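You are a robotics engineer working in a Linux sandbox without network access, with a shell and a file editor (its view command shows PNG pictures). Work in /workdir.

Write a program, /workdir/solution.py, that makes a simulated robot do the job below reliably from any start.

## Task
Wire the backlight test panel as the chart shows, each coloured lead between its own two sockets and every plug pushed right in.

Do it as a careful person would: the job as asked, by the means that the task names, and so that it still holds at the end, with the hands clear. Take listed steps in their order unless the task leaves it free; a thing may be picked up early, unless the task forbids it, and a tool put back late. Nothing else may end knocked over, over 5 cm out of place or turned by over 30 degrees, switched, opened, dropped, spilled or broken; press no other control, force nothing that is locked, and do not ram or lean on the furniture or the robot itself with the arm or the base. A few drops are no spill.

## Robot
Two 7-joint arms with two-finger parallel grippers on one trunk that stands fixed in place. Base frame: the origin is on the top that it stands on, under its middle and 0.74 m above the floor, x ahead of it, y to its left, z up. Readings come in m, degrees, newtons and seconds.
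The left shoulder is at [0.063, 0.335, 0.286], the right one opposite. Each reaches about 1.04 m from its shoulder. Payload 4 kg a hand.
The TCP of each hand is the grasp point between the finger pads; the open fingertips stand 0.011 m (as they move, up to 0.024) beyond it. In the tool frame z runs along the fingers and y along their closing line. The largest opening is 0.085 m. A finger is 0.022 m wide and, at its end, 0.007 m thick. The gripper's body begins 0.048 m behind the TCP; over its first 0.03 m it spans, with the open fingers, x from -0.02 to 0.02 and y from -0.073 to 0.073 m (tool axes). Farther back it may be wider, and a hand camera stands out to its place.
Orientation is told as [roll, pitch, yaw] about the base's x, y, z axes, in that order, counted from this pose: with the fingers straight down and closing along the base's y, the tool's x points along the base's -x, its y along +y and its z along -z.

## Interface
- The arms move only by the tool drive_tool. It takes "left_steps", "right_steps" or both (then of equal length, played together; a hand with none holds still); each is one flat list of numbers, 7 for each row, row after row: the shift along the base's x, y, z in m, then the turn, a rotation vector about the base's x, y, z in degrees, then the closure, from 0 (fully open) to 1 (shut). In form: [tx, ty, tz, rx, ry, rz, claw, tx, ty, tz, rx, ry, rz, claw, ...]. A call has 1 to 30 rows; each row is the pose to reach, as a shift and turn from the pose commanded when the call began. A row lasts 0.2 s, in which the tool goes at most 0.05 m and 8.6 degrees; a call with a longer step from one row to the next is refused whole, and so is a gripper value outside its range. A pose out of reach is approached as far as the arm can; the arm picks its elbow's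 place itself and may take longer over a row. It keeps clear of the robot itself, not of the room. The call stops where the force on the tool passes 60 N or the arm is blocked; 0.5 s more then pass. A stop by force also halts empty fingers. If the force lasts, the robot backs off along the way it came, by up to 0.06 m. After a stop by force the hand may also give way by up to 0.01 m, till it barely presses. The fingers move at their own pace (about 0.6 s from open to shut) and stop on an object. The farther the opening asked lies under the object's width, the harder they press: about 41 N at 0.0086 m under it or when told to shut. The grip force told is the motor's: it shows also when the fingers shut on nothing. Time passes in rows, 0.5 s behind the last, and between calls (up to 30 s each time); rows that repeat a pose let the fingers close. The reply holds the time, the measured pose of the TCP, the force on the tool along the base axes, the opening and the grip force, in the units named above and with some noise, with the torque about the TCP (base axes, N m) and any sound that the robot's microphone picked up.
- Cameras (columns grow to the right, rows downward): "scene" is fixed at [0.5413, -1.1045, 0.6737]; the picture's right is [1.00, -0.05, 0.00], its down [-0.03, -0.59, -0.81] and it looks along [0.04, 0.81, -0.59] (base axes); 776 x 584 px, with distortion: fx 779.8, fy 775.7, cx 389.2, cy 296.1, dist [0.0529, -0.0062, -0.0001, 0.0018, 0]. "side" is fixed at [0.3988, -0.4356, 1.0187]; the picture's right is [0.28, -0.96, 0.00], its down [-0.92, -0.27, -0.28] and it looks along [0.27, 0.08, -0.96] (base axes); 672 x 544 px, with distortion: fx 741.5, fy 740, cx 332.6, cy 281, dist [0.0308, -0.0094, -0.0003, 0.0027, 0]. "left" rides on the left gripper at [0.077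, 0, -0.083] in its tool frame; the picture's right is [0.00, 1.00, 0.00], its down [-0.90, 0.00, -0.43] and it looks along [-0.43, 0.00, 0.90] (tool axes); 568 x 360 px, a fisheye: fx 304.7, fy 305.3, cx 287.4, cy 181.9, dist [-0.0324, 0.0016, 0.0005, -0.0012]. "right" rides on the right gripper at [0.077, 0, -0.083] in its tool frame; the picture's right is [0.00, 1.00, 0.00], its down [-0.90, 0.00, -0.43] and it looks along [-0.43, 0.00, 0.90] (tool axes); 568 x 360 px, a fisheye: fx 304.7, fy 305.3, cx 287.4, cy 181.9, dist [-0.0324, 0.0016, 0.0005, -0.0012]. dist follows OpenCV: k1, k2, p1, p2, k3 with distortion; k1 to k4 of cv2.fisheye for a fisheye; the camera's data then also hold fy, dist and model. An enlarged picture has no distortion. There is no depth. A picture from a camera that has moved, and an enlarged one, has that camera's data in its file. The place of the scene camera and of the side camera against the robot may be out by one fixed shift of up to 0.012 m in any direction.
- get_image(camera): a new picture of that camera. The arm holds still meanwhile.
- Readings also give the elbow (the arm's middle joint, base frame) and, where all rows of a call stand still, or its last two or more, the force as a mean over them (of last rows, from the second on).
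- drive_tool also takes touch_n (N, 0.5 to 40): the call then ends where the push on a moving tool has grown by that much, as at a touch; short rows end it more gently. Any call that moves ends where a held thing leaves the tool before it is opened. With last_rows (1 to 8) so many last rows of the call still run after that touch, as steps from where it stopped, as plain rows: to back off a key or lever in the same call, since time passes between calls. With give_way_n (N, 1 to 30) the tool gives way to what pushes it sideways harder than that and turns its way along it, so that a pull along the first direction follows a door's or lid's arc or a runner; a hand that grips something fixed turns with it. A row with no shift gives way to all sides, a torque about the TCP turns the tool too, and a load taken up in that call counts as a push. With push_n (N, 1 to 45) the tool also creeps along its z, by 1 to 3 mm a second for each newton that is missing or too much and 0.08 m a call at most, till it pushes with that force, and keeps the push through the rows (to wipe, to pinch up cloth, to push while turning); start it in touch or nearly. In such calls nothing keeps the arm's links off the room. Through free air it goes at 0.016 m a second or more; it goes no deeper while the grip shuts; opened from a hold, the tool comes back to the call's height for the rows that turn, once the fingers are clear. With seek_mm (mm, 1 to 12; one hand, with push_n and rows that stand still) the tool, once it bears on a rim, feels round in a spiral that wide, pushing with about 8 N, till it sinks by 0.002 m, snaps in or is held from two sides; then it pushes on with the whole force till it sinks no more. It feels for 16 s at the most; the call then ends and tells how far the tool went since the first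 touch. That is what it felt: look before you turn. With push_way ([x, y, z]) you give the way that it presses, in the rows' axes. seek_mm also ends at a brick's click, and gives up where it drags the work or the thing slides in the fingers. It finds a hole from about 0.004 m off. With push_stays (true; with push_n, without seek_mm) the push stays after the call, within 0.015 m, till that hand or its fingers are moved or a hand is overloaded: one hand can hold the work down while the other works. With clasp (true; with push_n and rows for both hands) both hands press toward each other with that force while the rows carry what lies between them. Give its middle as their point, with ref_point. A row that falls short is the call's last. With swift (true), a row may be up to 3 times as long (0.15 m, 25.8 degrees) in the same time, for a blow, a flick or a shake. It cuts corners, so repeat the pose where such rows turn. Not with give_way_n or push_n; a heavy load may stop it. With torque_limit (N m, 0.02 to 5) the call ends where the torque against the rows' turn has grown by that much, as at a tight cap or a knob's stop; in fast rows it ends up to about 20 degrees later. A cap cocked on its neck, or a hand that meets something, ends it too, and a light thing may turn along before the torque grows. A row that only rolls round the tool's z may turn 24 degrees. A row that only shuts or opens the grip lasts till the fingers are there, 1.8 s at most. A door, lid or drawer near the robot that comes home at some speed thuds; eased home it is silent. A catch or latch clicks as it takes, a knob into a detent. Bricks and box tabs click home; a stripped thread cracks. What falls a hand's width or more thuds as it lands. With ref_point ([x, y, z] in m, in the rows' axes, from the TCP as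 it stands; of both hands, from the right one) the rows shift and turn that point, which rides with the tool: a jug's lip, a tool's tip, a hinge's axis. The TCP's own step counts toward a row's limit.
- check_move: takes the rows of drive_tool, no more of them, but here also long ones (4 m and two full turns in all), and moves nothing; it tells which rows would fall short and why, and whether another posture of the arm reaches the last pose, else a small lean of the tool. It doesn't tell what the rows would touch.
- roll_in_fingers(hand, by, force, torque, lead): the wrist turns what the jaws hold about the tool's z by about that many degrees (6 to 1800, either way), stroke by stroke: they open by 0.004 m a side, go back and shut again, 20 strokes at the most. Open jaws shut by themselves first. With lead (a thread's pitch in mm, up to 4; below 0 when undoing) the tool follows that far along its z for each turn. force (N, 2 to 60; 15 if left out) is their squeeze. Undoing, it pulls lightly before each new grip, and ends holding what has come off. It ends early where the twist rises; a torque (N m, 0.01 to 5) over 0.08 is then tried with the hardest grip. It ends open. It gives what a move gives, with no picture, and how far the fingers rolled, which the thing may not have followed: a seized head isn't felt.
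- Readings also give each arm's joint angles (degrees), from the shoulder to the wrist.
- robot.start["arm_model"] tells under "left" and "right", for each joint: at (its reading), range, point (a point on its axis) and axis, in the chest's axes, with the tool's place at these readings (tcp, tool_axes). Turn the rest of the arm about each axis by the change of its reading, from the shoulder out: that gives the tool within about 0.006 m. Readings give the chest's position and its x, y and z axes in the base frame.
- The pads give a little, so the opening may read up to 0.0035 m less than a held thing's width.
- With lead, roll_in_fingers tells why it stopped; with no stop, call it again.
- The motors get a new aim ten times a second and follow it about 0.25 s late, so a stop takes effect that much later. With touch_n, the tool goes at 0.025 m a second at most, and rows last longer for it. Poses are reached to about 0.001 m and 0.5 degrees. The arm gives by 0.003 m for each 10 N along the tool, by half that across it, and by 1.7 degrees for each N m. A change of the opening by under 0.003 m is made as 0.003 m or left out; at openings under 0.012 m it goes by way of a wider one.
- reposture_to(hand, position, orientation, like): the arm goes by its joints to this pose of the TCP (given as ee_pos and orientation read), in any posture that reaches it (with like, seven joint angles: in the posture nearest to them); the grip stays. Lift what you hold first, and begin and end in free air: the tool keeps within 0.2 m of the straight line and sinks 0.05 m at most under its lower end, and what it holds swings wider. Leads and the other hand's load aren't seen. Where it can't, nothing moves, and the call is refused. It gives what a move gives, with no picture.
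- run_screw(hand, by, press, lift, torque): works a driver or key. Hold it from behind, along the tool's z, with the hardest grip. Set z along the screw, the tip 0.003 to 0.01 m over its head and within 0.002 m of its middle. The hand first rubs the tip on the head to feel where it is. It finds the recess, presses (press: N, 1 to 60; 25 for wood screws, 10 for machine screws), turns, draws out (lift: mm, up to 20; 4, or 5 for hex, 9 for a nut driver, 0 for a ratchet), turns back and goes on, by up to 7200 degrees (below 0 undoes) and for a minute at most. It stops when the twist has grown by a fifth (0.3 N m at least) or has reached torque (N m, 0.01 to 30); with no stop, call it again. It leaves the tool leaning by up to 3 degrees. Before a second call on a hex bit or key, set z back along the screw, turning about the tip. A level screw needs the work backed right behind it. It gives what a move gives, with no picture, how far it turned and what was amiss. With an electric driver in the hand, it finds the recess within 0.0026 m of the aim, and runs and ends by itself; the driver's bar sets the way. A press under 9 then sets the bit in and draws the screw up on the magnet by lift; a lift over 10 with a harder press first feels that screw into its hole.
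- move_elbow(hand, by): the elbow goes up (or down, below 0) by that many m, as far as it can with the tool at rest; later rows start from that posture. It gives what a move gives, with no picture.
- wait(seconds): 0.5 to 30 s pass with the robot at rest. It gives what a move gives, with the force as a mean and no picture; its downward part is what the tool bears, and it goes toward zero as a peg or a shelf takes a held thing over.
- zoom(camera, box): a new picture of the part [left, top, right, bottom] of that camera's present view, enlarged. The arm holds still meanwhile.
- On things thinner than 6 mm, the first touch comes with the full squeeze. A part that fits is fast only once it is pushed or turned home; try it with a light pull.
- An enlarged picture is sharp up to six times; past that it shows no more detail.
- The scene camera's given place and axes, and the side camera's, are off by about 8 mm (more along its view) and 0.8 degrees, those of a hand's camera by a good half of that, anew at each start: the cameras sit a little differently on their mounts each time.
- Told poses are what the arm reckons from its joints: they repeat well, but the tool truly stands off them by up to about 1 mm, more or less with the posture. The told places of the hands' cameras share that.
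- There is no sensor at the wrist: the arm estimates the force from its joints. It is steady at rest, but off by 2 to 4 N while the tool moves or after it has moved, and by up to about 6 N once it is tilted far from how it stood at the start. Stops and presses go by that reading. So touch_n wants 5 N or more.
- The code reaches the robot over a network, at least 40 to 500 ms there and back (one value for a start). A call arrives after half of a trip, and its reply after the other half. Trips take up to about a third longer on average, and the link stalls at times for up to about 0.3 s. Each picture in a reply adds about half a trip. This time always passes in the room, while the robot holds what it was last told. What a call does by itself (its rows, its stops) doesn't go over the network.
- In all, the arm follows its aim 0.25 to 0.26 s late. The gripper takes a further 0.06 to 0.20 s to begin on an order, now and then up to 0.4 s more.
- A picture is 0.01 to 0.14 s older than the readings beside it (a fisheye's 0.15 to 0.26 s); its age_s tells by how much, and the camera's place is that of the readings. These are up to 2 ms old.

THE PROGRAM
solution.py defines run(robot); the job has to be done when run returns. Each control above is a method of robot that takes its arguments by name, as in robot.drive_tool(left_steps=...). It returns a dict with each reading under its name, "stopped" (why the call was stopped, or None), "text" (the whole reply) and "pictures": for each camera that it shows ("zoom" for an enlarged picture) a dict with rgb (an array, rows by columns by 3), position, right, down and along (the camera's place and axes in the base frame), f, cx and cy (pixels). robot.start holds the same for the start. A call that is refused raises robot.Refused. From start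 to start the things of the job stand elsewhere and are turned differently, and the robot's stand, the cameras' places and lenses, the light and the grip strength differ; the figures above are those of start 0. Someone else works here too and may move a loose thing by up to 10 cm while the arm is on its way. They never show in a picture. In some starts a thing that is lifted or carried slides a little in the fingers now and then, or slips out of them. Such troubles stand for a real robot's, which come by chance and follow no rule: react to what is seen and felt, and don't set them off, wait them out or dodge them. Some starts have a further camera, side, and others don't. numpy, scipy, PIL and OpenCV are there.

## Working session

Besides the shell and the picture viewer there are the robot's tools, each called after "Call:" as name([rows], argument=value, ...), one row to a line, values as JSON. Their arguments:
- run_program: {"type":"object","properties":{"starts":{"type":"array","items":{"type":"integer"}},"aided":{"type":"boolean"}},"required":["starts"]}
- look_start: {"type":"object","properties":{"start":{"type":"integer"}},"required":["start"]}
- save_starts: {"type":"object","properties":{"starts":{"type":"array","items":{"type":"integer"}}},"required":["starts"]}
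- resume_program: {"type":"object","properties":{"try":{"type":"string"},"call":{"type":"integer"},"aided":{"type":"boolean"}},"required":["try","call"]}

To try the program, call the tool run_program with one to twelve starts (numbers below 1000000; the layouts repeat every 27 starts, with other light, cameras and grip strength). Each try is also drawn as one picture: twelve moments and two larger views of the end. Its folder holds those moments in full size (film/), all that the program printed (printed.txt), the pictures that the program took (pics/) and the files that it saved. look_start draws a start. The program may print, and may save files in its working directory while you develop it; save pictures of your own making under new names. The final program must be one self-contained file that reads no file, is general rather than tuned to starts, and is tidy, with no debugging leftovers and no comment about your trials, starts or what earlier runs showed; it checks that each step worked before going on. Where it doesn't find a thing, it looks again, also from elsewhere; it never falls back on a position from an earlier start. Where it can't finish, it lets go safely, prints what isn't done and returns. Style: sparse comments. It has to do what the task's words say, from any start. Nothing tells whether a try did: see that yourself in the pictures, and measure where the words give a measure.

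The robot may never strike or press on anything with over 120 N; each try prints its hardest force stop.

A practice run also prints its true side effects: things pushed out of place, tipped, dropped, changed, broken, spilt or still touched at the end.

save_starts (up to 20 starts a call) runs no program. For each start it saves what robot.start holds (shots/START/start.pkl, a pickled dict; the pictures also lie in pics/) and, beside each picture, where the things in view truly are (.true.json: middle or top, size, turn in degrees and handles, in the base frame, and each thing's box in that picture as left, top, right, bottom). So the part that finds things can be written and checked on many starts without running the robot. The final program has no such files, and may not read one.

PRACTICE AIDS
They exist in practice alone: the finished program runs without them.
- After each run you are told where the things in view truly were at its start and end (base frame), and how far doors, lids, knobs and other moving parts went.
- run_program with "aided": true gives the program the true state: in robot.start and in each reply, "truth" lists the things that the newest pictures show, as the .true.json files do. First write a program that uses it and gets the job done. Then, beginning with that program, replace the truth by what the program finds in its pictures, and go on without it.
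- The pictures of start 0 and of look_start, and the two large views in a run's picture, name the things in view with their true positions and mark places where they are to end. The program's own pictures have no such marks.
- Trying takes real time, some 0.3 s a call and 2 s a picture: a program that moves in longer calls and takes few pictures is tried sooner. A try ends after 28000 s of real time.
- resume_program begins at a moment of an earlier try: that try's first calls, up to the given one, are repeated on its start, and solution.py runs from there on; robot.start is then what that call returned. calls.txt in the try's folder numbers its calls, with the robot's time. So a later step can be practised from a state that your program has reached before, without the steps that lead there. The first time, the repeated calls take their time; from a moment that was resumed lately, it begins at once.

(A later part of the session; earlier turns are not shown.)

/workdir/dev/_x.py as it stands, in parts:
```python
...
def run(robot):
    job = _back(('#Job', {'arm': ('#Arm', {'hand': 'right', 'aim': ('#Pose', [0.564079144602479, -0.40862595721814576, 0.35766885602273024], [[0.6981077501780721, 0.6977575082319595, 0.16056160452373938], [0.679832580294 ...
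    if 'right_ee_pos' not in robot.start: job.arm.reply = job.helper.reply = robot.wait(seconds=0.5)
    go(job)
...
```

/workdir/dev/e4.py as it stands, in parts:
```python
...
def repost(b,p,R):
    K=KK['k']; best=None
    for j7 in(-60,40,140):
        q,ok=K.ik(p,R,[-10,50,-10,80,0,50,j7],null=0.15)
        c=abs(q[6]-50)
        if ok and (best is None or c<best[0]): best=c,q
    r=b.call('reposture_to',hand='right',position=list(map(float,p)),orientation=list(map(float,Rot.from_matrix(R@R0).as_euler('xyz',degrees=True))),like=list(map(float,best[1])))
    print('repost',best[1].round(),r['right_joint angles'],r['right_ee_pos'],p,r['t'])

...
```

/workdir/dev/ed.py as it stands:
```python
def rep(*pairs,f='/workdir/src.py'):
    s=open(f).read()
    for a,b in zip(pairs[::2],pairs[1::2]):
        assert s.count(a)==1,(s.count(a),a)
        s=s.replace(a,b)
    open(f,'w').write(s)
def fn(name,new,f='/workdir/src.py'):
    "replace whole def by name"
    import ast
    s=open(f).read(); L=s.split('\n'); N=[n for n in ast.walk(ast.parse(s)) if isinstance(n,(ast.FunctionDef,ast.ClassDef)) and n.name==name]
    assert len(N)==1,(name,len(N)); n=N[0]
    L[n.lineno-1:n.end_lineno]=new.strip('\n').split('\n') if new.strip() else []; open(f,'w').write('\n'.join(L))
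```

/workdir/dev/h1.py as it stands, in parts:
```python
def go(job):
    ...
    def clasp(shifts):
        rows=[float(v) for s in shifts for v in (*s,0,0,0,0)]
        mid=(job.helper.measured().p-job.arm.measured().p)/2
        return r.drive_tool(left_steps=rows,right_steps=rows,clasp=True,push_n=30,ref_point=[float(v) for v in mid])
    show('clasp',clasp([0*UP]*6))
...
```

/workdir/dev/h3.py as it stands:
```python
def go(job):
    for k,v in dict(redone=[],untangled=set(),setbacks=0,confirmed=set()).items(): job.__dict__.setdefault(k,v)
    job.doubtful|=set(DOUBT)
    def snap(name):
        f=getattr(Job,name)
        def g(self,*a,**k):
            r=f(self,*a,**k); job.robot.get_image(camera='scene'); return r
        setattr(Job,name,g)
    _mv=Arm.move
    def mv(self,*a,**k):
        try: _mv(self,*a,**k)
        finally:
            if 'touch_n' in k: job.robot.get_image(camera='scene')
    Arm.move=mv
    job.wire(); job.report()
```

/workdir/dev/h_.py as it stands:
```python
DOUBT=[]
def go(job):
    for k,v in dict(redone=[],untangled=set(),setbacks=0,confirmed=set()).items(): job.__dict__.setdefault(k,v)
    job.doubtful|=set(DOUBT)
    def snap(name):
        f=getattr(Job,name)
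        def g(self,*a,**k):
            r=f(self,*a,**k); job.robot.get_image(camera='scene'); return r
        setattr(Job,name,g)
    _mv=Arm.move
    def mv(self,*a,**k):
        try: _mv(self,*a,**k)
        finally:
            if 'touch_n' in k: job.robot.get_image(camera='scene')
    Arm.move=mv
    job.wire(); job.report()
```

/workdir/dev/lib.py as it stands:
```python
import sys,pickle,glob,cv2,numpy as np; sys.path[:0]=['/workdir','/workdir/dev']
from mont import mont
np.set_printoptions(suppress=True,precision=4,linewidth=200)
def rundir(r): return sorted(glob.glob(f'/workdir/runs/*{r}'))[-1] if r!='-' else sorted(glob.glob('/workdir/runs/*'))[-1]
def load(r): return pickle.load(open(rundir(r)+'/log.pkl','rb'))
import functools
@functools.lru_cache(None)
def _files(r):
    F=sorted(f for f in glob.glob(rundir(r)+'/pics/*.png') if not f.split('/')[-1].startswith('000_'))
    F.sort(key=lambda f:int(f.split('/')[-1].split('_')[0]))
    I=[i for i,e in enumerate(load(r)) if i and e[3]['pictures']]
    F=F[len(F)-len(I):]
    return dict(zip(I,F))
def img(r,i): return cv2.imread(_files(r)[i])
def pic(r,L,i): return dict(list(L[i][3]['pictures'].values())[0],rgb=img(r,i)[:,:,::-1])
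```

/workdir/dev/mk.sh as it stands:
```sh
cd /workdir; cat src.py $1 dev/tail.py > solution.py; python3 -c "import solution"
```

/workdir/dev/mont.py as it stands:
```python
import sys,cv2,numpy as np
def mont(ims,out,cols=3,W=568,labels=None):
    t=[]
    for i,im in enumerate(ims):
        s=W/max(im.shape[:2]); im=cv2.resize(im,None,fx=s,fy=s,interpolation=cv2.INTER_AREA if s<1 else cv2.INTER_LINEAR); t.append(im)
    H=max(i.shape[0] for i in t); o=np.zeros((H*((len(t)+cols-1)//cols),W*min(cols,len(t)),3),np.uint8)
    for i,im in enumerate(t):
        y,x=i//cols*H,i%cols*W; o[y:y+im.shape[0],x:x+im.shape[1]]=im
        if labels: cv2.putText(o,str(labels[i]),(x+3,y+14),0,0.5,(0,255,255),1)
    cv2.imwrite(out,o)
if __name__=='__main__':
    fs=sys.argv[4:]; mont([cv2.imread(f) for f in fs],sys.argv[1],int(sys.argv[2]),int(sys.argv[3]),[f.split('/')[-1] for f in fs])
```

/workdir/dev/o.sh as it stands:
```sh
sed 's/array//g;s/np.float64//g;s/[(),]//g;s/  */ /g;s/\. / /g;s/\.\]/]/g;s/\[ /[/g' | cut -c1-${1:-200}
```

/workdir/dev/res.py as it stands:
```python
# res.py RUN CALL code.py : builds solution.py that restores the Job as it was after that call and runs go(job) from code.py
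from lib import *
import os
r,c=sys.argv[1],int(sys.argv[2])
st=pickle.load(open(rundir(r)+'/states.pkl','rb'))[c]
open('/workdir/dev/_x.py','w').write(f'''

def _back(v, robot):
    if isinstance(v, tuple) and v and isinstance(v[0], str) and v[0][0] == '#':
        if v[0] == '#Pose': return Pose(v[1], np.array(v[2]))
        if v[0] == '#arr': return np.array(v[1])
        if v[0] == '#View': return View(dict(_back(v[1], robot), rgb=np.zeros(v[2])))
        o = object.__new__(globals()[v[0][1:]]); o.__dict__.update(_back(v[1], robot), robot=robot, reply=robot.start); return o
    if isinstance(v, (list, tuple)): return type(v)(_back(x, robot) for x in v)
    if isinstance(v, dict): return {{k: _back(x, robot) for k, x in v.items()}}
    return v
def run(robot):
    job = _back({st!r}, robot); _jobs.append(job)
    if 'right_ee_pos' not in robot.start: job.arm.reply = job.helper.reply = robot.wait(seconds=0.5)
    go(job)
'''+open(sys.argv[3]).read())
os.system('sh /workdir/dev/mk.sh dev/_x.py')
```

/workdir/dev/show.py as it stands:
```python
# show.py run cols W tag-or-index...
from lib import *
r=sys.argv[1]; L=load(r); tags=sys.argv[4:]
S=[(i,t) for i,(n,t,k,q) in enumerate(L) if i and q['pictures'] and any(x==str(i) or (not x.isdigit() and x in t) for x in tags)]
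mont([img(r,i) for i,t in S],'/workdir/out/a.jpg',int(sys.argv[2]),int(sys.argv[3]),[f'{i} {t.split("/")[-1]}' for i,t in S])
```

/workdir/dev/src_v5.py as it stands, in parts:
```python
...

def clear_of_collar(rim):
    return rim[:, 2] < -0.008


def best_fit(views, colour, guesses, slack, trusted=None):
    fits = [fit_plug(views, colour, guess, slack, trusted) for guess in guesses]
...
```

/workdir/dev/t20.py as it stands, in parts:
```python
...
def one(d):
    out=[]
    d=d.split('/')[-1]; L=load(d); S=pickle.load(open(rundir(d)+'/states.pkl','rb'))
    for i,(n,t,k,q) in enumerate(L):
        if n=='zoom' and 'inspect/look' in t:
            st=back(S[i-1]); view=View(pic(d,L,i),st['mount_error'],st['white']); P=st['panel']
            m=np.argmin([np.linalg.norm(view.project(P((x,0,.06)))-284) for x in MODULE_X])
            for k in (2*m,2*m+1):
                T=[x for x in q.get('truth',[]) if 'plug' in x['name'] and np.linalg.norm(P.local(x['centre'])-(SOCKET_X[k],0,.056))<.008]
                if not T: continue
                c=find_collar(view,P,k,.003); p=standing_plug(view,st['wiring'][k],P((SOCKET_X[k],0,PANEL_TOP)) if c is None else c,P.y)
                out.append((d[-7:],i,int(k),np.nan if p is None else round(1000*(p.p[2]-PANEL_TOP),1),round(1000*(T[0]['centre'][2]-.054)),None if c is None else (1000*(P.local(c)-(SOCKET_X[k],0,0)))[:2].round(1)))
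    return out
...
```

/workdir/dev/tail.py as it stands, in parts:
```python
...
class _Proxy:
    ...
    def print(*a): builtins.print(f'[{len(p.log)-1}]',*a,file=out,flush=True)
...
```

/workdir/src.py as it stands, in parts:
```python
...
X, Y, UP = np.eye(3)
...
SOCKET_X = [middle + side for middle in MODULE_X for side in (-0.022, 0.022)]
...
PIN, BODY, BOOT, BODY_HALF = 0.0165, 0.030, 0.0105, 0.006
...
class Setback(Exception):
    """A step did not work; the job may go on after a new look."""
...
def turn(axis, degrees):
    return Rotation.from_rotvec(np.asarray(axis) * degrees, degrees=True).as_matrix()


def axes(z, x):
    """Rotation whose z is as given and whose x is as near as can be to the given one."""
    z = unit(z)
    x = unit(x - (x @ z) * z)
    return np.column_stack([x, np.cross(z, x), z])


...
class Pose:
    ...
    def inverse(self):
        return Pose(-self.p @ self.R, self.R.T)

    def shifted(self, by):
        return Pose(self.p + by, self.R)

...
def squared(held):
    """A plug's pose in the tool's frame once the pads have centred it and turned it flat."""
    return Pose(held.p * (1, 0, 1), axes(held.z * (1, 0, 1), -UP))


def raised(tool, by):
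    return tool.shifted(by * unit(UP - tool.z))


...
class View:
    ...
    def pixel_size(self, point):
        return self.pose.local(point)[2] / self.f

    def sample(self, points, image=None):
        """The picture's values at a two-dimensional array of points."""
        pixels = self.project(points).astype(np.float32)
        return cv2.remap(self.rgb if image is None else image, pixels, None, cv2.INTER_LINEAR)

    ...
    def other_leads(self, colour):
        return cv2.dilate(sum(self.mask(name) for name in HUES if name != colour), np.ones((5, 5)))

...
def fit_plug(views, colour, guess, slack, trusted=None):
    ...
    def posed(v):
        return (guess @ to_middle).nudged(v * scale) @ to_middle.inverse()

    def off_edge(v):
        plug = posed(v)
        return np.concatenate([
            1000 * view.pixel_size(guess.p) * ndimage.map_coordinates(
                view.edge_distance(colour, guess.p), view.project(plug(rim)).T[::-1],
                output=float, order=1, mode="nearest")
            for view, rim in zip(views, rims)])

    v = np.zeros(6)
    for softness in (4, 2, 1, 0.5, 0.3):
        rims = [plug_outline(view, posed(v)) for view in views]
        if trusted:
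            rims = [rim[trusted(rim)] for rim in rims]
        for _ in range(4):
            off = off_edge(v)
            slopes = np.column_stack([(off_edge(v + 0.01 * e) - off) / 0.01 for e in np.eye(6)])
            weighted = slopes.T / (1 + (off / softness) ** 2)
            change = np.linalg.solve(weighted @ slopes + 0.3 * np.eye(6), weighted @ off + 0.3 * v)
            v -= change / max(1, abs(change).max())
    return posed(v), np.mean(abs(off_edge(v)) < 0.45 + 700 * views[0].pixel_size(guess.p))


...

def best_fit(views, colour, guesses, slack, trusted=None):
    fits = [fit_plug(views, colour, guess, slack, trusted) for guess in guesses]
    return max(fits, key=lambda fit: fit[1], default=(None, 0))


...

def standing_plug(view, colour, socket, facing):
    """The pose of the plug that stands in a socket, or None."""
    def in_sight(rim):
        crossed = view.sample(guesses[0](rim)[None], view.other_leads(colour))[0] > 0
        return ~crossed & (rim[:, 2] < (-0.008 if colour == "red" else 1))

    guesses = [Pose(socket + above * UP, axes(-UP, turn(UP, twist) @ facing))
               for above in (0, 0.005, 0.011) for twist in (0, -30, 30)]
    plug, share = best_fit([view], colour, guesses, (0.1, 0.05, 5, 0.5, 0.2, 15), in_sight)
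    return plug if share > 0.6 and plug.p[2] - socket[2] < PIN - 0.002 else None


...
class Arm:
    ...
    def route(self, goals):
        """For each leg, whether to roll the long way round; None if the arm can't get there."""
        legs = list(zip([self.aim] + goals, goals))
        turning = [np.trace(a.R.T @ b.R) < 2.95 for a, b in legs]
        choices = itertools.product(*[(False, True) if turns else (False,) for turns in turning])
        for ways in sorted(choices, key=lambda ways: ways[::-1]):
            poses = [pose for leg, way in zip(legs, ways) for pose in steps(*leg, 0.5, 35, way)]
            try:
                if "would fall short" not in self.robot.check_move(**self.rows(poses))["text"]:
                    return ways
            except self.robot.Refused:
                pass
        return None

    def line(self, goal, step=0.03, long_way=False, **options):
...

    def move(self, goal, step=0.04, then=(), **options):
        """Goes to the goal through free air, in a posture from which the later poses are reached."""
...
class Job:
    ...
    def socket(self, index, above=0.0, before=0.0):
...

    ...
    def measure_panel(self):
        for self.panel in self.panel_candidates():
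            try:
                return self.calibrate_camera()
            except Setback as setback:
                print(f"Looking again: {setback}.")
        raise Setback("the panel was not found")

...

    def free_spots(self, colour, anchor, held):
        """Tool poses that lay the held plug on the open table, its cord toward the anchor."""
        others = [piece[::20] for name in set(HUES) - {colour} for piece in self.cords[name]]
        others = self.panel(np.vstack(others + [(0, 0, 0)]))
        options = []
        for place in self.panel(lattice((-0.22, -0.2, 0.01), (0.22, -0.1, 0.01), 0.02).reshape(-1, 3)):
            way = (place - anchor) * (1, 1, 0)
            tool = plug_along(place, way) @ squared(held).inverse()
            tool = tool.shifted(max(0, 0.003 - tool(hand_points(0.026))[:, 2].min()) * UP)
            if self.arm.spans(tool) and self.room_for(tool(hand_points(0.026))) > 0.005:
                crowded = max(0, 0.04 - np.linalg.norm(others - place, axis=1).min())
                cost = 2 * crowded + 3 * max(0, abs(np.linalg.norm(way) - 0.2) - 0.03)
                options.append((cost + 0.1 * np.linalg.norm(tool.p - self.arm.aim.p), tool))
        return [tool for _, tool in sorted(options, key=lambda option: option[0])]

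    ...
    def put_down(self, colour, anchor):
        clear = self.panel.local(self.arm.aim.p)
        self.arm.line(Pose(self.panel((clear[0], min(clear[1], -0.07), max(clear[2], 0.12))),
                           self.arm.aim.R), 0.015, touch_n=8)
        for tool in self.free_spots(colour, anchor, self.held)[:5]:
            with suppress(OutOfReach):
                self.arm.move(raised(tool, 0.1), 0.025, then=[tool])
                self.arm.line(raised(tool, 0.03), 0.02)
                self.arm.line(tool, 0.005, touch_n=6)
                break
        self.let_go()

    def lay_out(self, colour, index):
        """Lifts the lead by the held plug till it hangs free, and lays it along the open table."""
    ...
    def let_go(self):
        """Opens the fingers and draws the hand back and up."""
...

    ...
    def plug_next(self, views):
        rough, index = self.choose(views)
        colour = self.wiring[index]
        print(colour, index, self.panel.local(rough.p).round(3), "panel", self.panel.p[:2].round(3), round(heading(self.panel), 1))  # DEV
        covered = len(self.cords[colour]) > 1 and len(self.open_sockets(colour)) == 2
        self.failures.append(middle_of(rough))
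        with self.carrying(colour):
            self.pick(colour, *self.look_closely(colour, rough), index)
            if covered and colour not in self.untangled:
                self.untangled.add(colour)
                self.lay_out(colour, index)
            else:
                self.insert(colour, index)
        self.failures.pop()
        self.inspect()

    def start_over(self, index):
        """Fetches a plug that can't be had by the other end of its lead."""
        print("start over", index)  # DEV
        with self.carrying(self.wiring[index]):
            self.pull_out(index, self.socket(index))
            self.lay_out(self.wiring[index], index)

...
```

```bash
cd /workdir/dev; python3 - <<'E' | sh o.sh 420
from lib import *
L=load('028_start36')
for i in (34,35,36,59,60,61,84,85,86):
    n,t,k,q=L[i]; print(i,n,np.round(k['right_steps'][-7:-1],2),len(k['right_steps'])//7, q.get('right_ee_pos'),q.get('right_joint angles'),q['text'].replace('\n',' | ')[:330] if n=='check_move' else '')
E
```

```text
34 drive_tool [-0.05 -0.05 0.1 0 0 0 ] 13 [0.6375 -0.3778 0.1948] [103.4 -98.2 79.5 108.1 71.9 36.4 23.8] 
35 check_move [-0.02 0 -0.16 6.61 100.05 -73.45] 5 None None right hand would fall short: row 3 4 5 row 3: joint 6 at its end 1 is at the shoulder; short by 0.004 m and 3.0 degrees; another posture of the arm reaches the last pose
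36 check_move [-0.02 0 -0.16 -12.53 -189.74 139.29] 9 None None right hand would fall short: row 5 6 7 8 9 row 5: joint 6 7 at its end 1 is at the shoulder; short by 0.012 m and 13.0 degrees; another posture of the arm reaches the last pose
59 drive_tool [0 0 -0 0 0 0] 2 [0.6375 -0.3776 0.1947] [103.4 -98.2 79.5 108.1 71.9 36.4 23.8] 
60 check_move [-0.04 -0.1 -0.16 -75.55 51.59 17.7 ] 4 None None every row is in reach
61 drive_tool [-0.03 -0.09 -0.06 -75.55 51.59 17.7 ] 14 [0.6069 -0.4651 0.1305] [147.4 -65.8 110.2 70.9 72.9 98.6 35.4] 
84 drive_tool [0 0.01 0.12 0 0 0 ] 13 [0.5957 -0.4722 0.2635] [136.4 -56.7 96.2 66.4 62.8 102.1 50.3] 
85 check_move [-0.03 0.02 -0.23 -7.28 15.03 -91.19] 4 None None right hand would fall short: row 2 3 4 row 2: joint 6 at its end 1 is at the shoulder; short by 0.036 m and 22.0 degrees; another posture of the arm reaches the last pose
86 check_move [-0.03 0.02 -0.23 21 -43.35 262.92] 9 None None right hand would fall short: row 4 5 6 7 8 9 row 4: joint 6 7 at its end 1 is at the shoulder; short by 0.018 m and 30.0 degrees; another posture of the arm reaches the last pose
```

```bash
cd /workdir/dev; python3 - <<'E' | sh o.sh 300
from lib import *
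import re,collections
C=collections.Counter()
for d in sorted(glob.glob('/workdir/runs/026*')+glob.glob('/workdir/runs/021*')):
    L=load(d.split('/')[-1]); J=np.array([q['right_joint angles'] for n,t,k,q in L if 'right_joint angles' in q]); E=np.array([q['right_elbow'] for n,t,k,q in L if 'right_elbow' in q])
    print(d[-7:],J.min(0).round(),J.max(0).round(),E[:,2].min())
    for n,t,k,q in L:
        if n=='check_move' and 'fall short' in q['text']: C[t.split('/')[-3],re.search(r'row \d+: ([^;(]*)',q['text'])[1][:22]]+=1
print(L[0][3]['arm_model']['right']['range'])
for k,v in C.most_common(12): print(v,*k)
E
```

```text
start28 [-82 21 -90 31 -33 -46 -142] [14 102 40 140 75 93 124] 0.2049
start33 [-97 15 -95 30 -20 -51 -137] [-1 122 16 142 92 101 134] 0.0691
start34 [-81 15 -88 27 -22 -97 -176] [34 104 63 144 169 96 139] 0.1891
start51 [-86 -5 -76 24 -137 -38 -143] [39 92 89 142 63 117 175] 0.2773
start36 [-98 -111 -94 33 -39 -52 -175] [168 115 174 143 145 104 112] 0.116
start37 [-114 -0 -93 24 -66 -29 -137] [26 117 42 138 78 94 143] 0.1008
start38 [-109 9 -102 34 -30 -31 -149] [20 119 37 140 94 104 118] 0.0889
start39 [-104 17 -95 30 -16 -108 -175] [30 106 80 140 167 100 127] 0.1791
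start40 [-97 8 -103 26 -29 -17 -146] [3 107 36 131 96 102 118] 0.167
start41 [-93 24 -97 36 -22 -35 -133] [-2 103 20 139 104 98 103] 0.1972
start42 [-101 13 -80 24 -40 -47 -144] [26 101 62 144 70 90 119] 0.2089
start43 [-98 20 -96 23 -34 -43 -142] [12 105 42 140 114 98 122] 0.185
start44 [-108 6 -91 27 -31 -49 -146] [9 102 35 144 86 95 110] 0.2029
[[-175.0 175.0] [-126.0 126.0] [-175.0 175.0] [2.0 145.0] [-175.0 175.0] [-117.0 117.0] [-175.0 175.0]]
3 reach_end joint 7 at its end 
3 look joint 6 7 at its end 
2 panel_candidates joint 6 7 at its end 
1 put_down joint 7 at its end 
1 look joint 4 at its end 
1 look joint 4 5 at its end 
```

```bash
cd /workdir/dev; python3 - <<'E' | sh o.sh 300
from lib import *
for d in ('021_start33','026_start38','026_start37'):
    L=load(d); E=[(q['right_elbow'][2],i) for i,(n,t,k,q) in enumerate(L) if 'right_elbow' in q]
    i=min(E)[1]; print(d,[round(z,2) for z,j in E if 'survey' in L[j][1]][:14])
    for z,j in E:
        if i-14<=j<=i and 'move' in L[j][1] or j==i: print('  ',j,L[j][1][-28:],np.round(L[j][3]['right_elbow'],2),np.round(L[j][3]['right_joint angles']))
E
```

```text
021_start33 [0.62 0.61 0.59 0.62 0.62 0.6 0.64 0.62 0.61 0.65 0.63 0.62 0.61 0.6]
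 189 next_step/insert/move/line [0.14 -0.73 0.16] [-78 108 -80 111 51 10 59]
 196 next_step/insert/enter [0.16 -0.68 0.07] [-72 122 -84 102 54 14 68]
026_start38 [0.58 0.58 0.57 0.59 0.57 0.56 0.56 0.56 0.56 0.59 0.6 0.53 0.54 0.57]
 179 next_step/insert/move/line [0.08 -0.72 0.13] [-85 112 -81 120 73 14 41]
 191 next_step/insert/let_go/line [0.07 -0.7 0.09] [-87 119 -77 116 68 16 54]
026_start37 [0.65 0.64 0.63 0.6 0.6 0.63 0.6 0.6 0.61 0.61 0.62 0.63 0.64 0.64]
 114 next_step/insert/move/line [0.1 -0.72 0.14] [-82 111 -87 104 43 24 69]
 123 _step/insert/press_home/line [0.15 -0.7 0.1 ] [-75 117 -85 98 46 21 74]
```

```bash
cd /workdir/dev; cat > e_.py <<'E'
from ed import *
fn('standing_plug','''def standing_plug(view, colour, socket, facing):
    """The pose of the plug that stands in a socket, or None."""
    guesses = [Pose(socket + above * UP, axes(-UP, turn(UP, twist) @ facing))
               for above in (0, 0.005, 0.011) for twist in (0, -30, 30)]
    plug, share = best_fit([view], colour, guesses, (0.1, 0.05, 5, 0.5, 0.2, 15), clear_of_collar)
    return plug if share > 0.6 and plug.p[2] - socket[2] < PIN - 0.002 else None
''')
rep('def best_fit(','''def clear_of_collar(rim):
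    return rim[:, 2] < -0.008


def best_fit(''','''    v = np.zeros(6)
    for softness''','''    def in_sight(v, off):
        crossed = [view.sample(posed(v)(rim)[None], view.other_leads(colour))[0]
                   for view, rim in zip(views, rims)]
        return (np.concatenate(crossed) == 0) | (off < 0.5)

    v = np.zeros(6)
    for softness''','weighted = slopes.T / (1 +','weighted = slopes.T * in_sight(v, off) / (1 +',
'''    return posed(v), np.mean(abs(off_edge(v)) < 0.45 + 700 * views[0].pixel_size(guess.p))
''','''    off = off_edge(v)
    on_edge = abs(off) < 0.45 + 700 * views[0].pixel_size(guess.p)
    return posed(v), on_edge.mean() / max(0.7, np.mean(on_edge | in_sight(v, off)))
''','''        for _ in range(4):
            off = off_edge(v)''','''        if min(map(len, rims)) < 5:
            return guess, 0.0
        for _ in range(4):
            off = off_edge(v)''',
'''            way = (place - anchor) * (1, 1, 0)
''','''            way = (place - anchor) * (1, 1, 0)
            if np.linalg.norm(way) < 0.05:
                continue
''','self.lay_out(colour, index)','self.lay_out(colour)','self.lay_out(self.wiring[index], index)','self.lay_out(self.wiring[index], outward=0.22)',
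'except Setback as setback:\n                print(f"Trying','except (Setback, self.robot.Refused) as setback:\n                print(f"Trying')
fn('lay_out','''    def lay_out(self, colour, outward=0.0):
        """Lifts the lead by the held plug till it hangs free, and lays it along the open table."""
        middle = np.mean([SOCKET_X[k] for k in range(8) if self.wiring[k] == colour])
        landing = self.panel((0.7 * middle - 0.11, -0.12, 0))
        if not self.arm.line(raised(self.arm.aim, 0.1), 0.01, touch_n=8):
            raise Setback(f"the {colour} lead is caught")
        spots = [tool for tool in self.free_spots(colour, landing, self.held)
                 if (tool.p - landing) @ self.panel.x > 0.1]
        for tool in spots[:8]:
            high = Pose(landing + 0.3 * (tool.p - landing) + 0.38 * UP, tool.R)
            far = high.shifted(outward * (0.15 * UP - self.panel.y))
            with suppress(OutOfReach):
                self.arm.move(far, 0.01, then=[high, tool], touch_n=10)
                self.arm.line(high, 0.012)
                self.arm.line(raised(tool, 0.03), 0.012)
                self.arm.line(tool, 0.005, touch_n=6)
                return self.let_go()
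        raise Setback(f"there is no room for the {colour} lead")
''')
E
python3 e_.py;  python3 t20.py 015 021 026 | sh o.sh; python3 t18.py 026 | sh o.sh | cut -c1-75; (echo "DOUBT=[]"; cat h3.py) > h_.py; python3 res.py 026_start37 167 /workdir/dev/h_.py
```

```text
166 -0.2361963190184049 0.48648256557888825
start28 359 2 nan 0 None
start28 362 2 -1.1 0 None
start41 303 3 1.2 0 [0.4 -0.4]
start41 376 3 0.9 0 [0.4 -0.4]
start40 137 0 6.8 8 [0.4 0.1]
start40 140 0 nan 8 [0.1 0.3]
start40 143 0 5.8 8 [-1 0.8]
start37 619 5 nan 0 [0.9 -0.1]
start37 638 5 3.5 0 [-0.2 -2.4]
026_start36 260 red guess [0.2 -0.4 -0.2] 0.82 [0.2 -0.9 -0.1] 0.84 [1.3 -0
026_start37 149 yellow guess [-0.2 0.2 0 ] 0.52 [-0.8 0.6 -1.1] 0.76 [-1.3 
026_start39 183 red guess [1.5 -0.1 -0.1] 0.85 [1.1 0.2 -0.2] 0.81 [2.7 0.1
026_start40 118 red guess [0.3 -0.1 -0.4] 0.77 [0.2 -0 -0 ] 0.98 [-1 0.1 2 
026_start40 314 green guess [0.7 -0.8 -0.6] 0.83 [0.6 -0.7 -0.2] 1.0 [-1.4 
026_start41 52 yellow guess [0.6 0.1 -0.2] 0.77 [-0.2 -0 -0.9] 0.84 [-3.7 -
026_start43 113 yellow guess [2.1 -0.1 -1.8] 1.0 [0.9 0.1 -2.5] 1.0 [1 0.1 
026_start43 115 yellow guess [1 -0.4 -2.8] 1.0 [0.7 -0.3 -2.5] 1.0 [0.9 -0.
141
```

Call:
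resume_program(try="026_start37", call=167, aided=true)

```text
start 37: the program ran to its end; ended at 585 s after 185 calls; force stops 0; side effects: none; picture: runs/029_start37/film.png
truly, at the start (base frame, m): red patch lead middle [0.511, -0.441, 0.004]; red banana plug middle [0.385, -0.32, 0.006], turned -133.0 degrees; red banana plug middle [0.641, -0.559, 0.006], turned 95.0 degrees; yellow patch lead middle [0.646, -0.413, 0.003]; yellow banana plug middle [0.518, -0.288, 0.006], turned 154.0 degrees; yellow banana plug middle [0.773, -0.538, 0.006], turned 160.0 degrees; green patch lead middle [0.575, -0.537, 0.004]; green banana plug middle [0.443, -0.422, 0.006], turned 113.0 degrees; green banana plug middle [0.701, -0.659, 0.006], turned -128.0 degrees; blue patch lead middle [0.593, -0.474, 0.003]; blue banana plug middle [0.465, -0.349, 0.006], turned 160.0 degrees; blue banana plug middle [0.72, -0.599, 0.006], turned 168.0 degrees; backlight test panel middle [0.711, -0.342, 0.028], turned -46.0 degrees; wiring chart middle [0.85, -0.228, 0.133], turned -46.0 degrees
truly, at the end (base frame, m): red patch lead middle [0.638, -0.262, 0.134]; red banana plug middle [0.639, -0.312, 0.054], turned -45.0 degrees; red banana plug middle [0.569, -0.24, 0.054], turned -135.0 degrees; yellow patch lead middle [0.741, -0.402, 0.073]; yellow banana plug middle [0.67, -0.343, 0.054], turned 43.0 degrees; yellow banana plug middle [0.779, -0.455, 0.054], turned -136.0 degrees; green patch lead middle [0.752, -0.414, 0.141]; green banana plug middle [0.709, -0.383, 0.054], turned 134.0 degrees; green banana plug middle [0.809, -0.486, 0.054], turned -135.0 degrees; blue patch lead middle [0.687, -0.343, 0.131]; blue banana plug middle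 [0.6, -0.271, 0.054], turned 45.0 degrees; blue banana plug middle [0.739, -0.415, 0.054], turned 136.0 degrees; green lithium cell middle [0.906, -0.725, 0.038], turned -70.0 degrees; green lithium cell middle [0.937, -0.694, 0.038], turned -33.0 degrees; green lithium cell middle [0.931, -0.75, 0.038], turned -46.0 degrees; green lithium cell middle [0.962, -0.719, 0.038], turned -59.0 degrees
```

```bash
cd /workdir/dev; python3 rep.py 029 | sh o.sh; sed -i 's/^mont(/S=S[:int(__import__("os").environ.get("N",15))]\nmont(/' show.py; N=10 python3 show.py 029_start37 5 320 mv survey
```

```text
== 029_start37
 4:r0 33:g7-1mm22N 70:g4-1mm20N 105:r0-0mm19N 139:r2-1mm17N
 [185] All four leads are wired as the chart shows.
```

View /workdir/out/a.jpg

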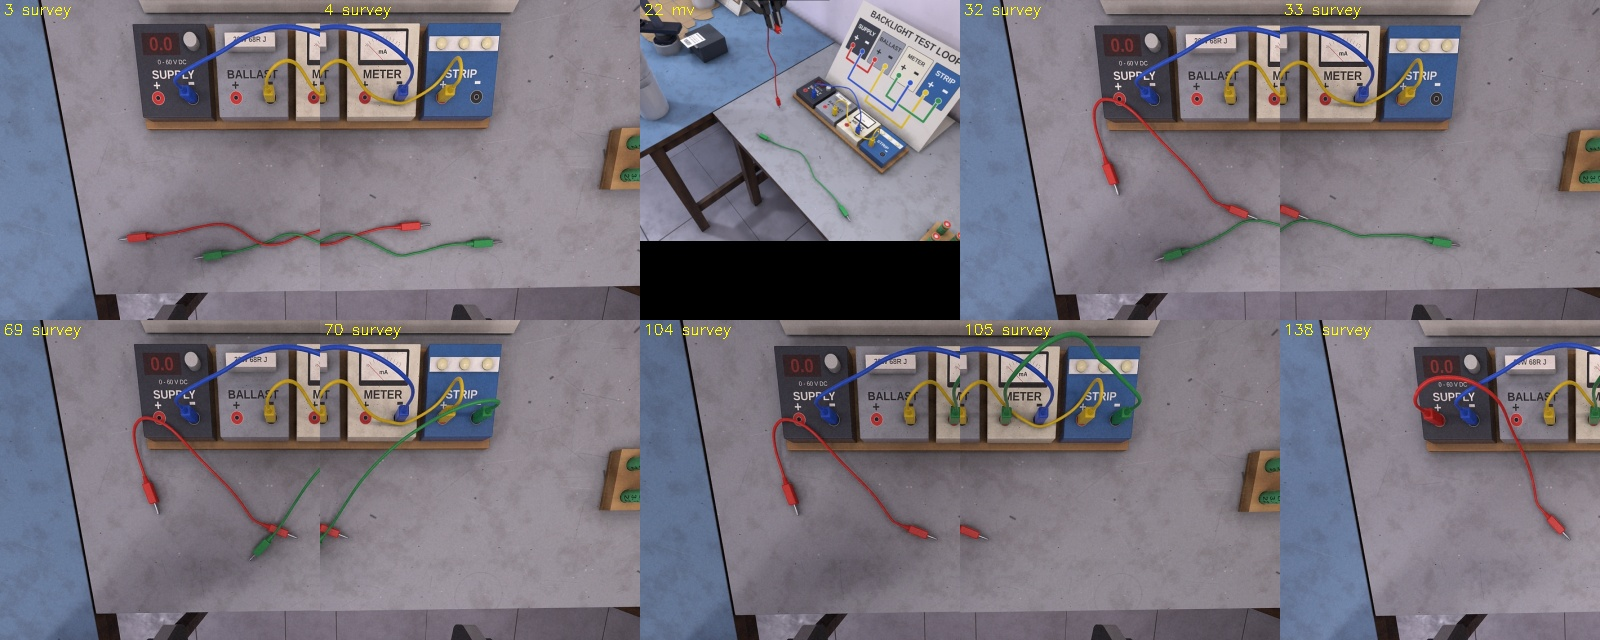

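```bash
cd /workdir/dev; cat > e_.py <<'E'
from ed import *
rep('''(0.1, 0.05, 5, 0.5, 0.2, 15), clear_of_collar)''','''(0.1, 0.05, 5, 0.5, 0.2, 15),
                           clear_of_collar if colour == "red" else None)''',
'def free_spots(self, colour, anchor, held):','def free_spots(self, colour, anchor, span):','@ squared(held).inverse()','@ squared(self.held).inverse()',
'abs(np.linalg.norm(way) - 0.2) - 0.03','abs(np.linalg.norm(way) - span) - 0.03','self.free_spots(colour, anchor, self.held)','self.free_spots(colour, anchor, 0.2)',
'self.free_spots(colour, landing, self.held)','self.free_spots(colour, landing, 0.3)','0.7 * middle - 0.11, -0.12, 0','0.5 * middle - 0.15, -0.13, 0',
'landing + 0.3 * (tool.p - landing) + 0.38 * UP','landing + 0.1 * (tool.p - landing) + 0.38 * UP',
'''                self.arm.line(high, 0.012)
                self.arm.line(raised(tool, 0.03), 0.012)
''','''                for pose in (high, raised(tool, 0.2), raised(tool, 0.03)):
                    self.arm.line(pose, 0.012)
''')
E
python3 e_.py;  python3 t20.py 015 021 026 | sh o.sh; cd ..; sh dev/mk.sh; cp src.py dev/src_v6.py
```

```text
166 -0.18159509202453988 0.3489228409447668
start28 359 2 nan 0 None
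start28 362 2 -1.1 0 None
start40 137 0 6.8 8 [0.4 0.1]
start40 140 0 nan 8 [0.1 0.3]
start40 143 0 5.8 8 [-1 0.8]
start37 638 5 nan 0 [-0.2 -2.4]
```

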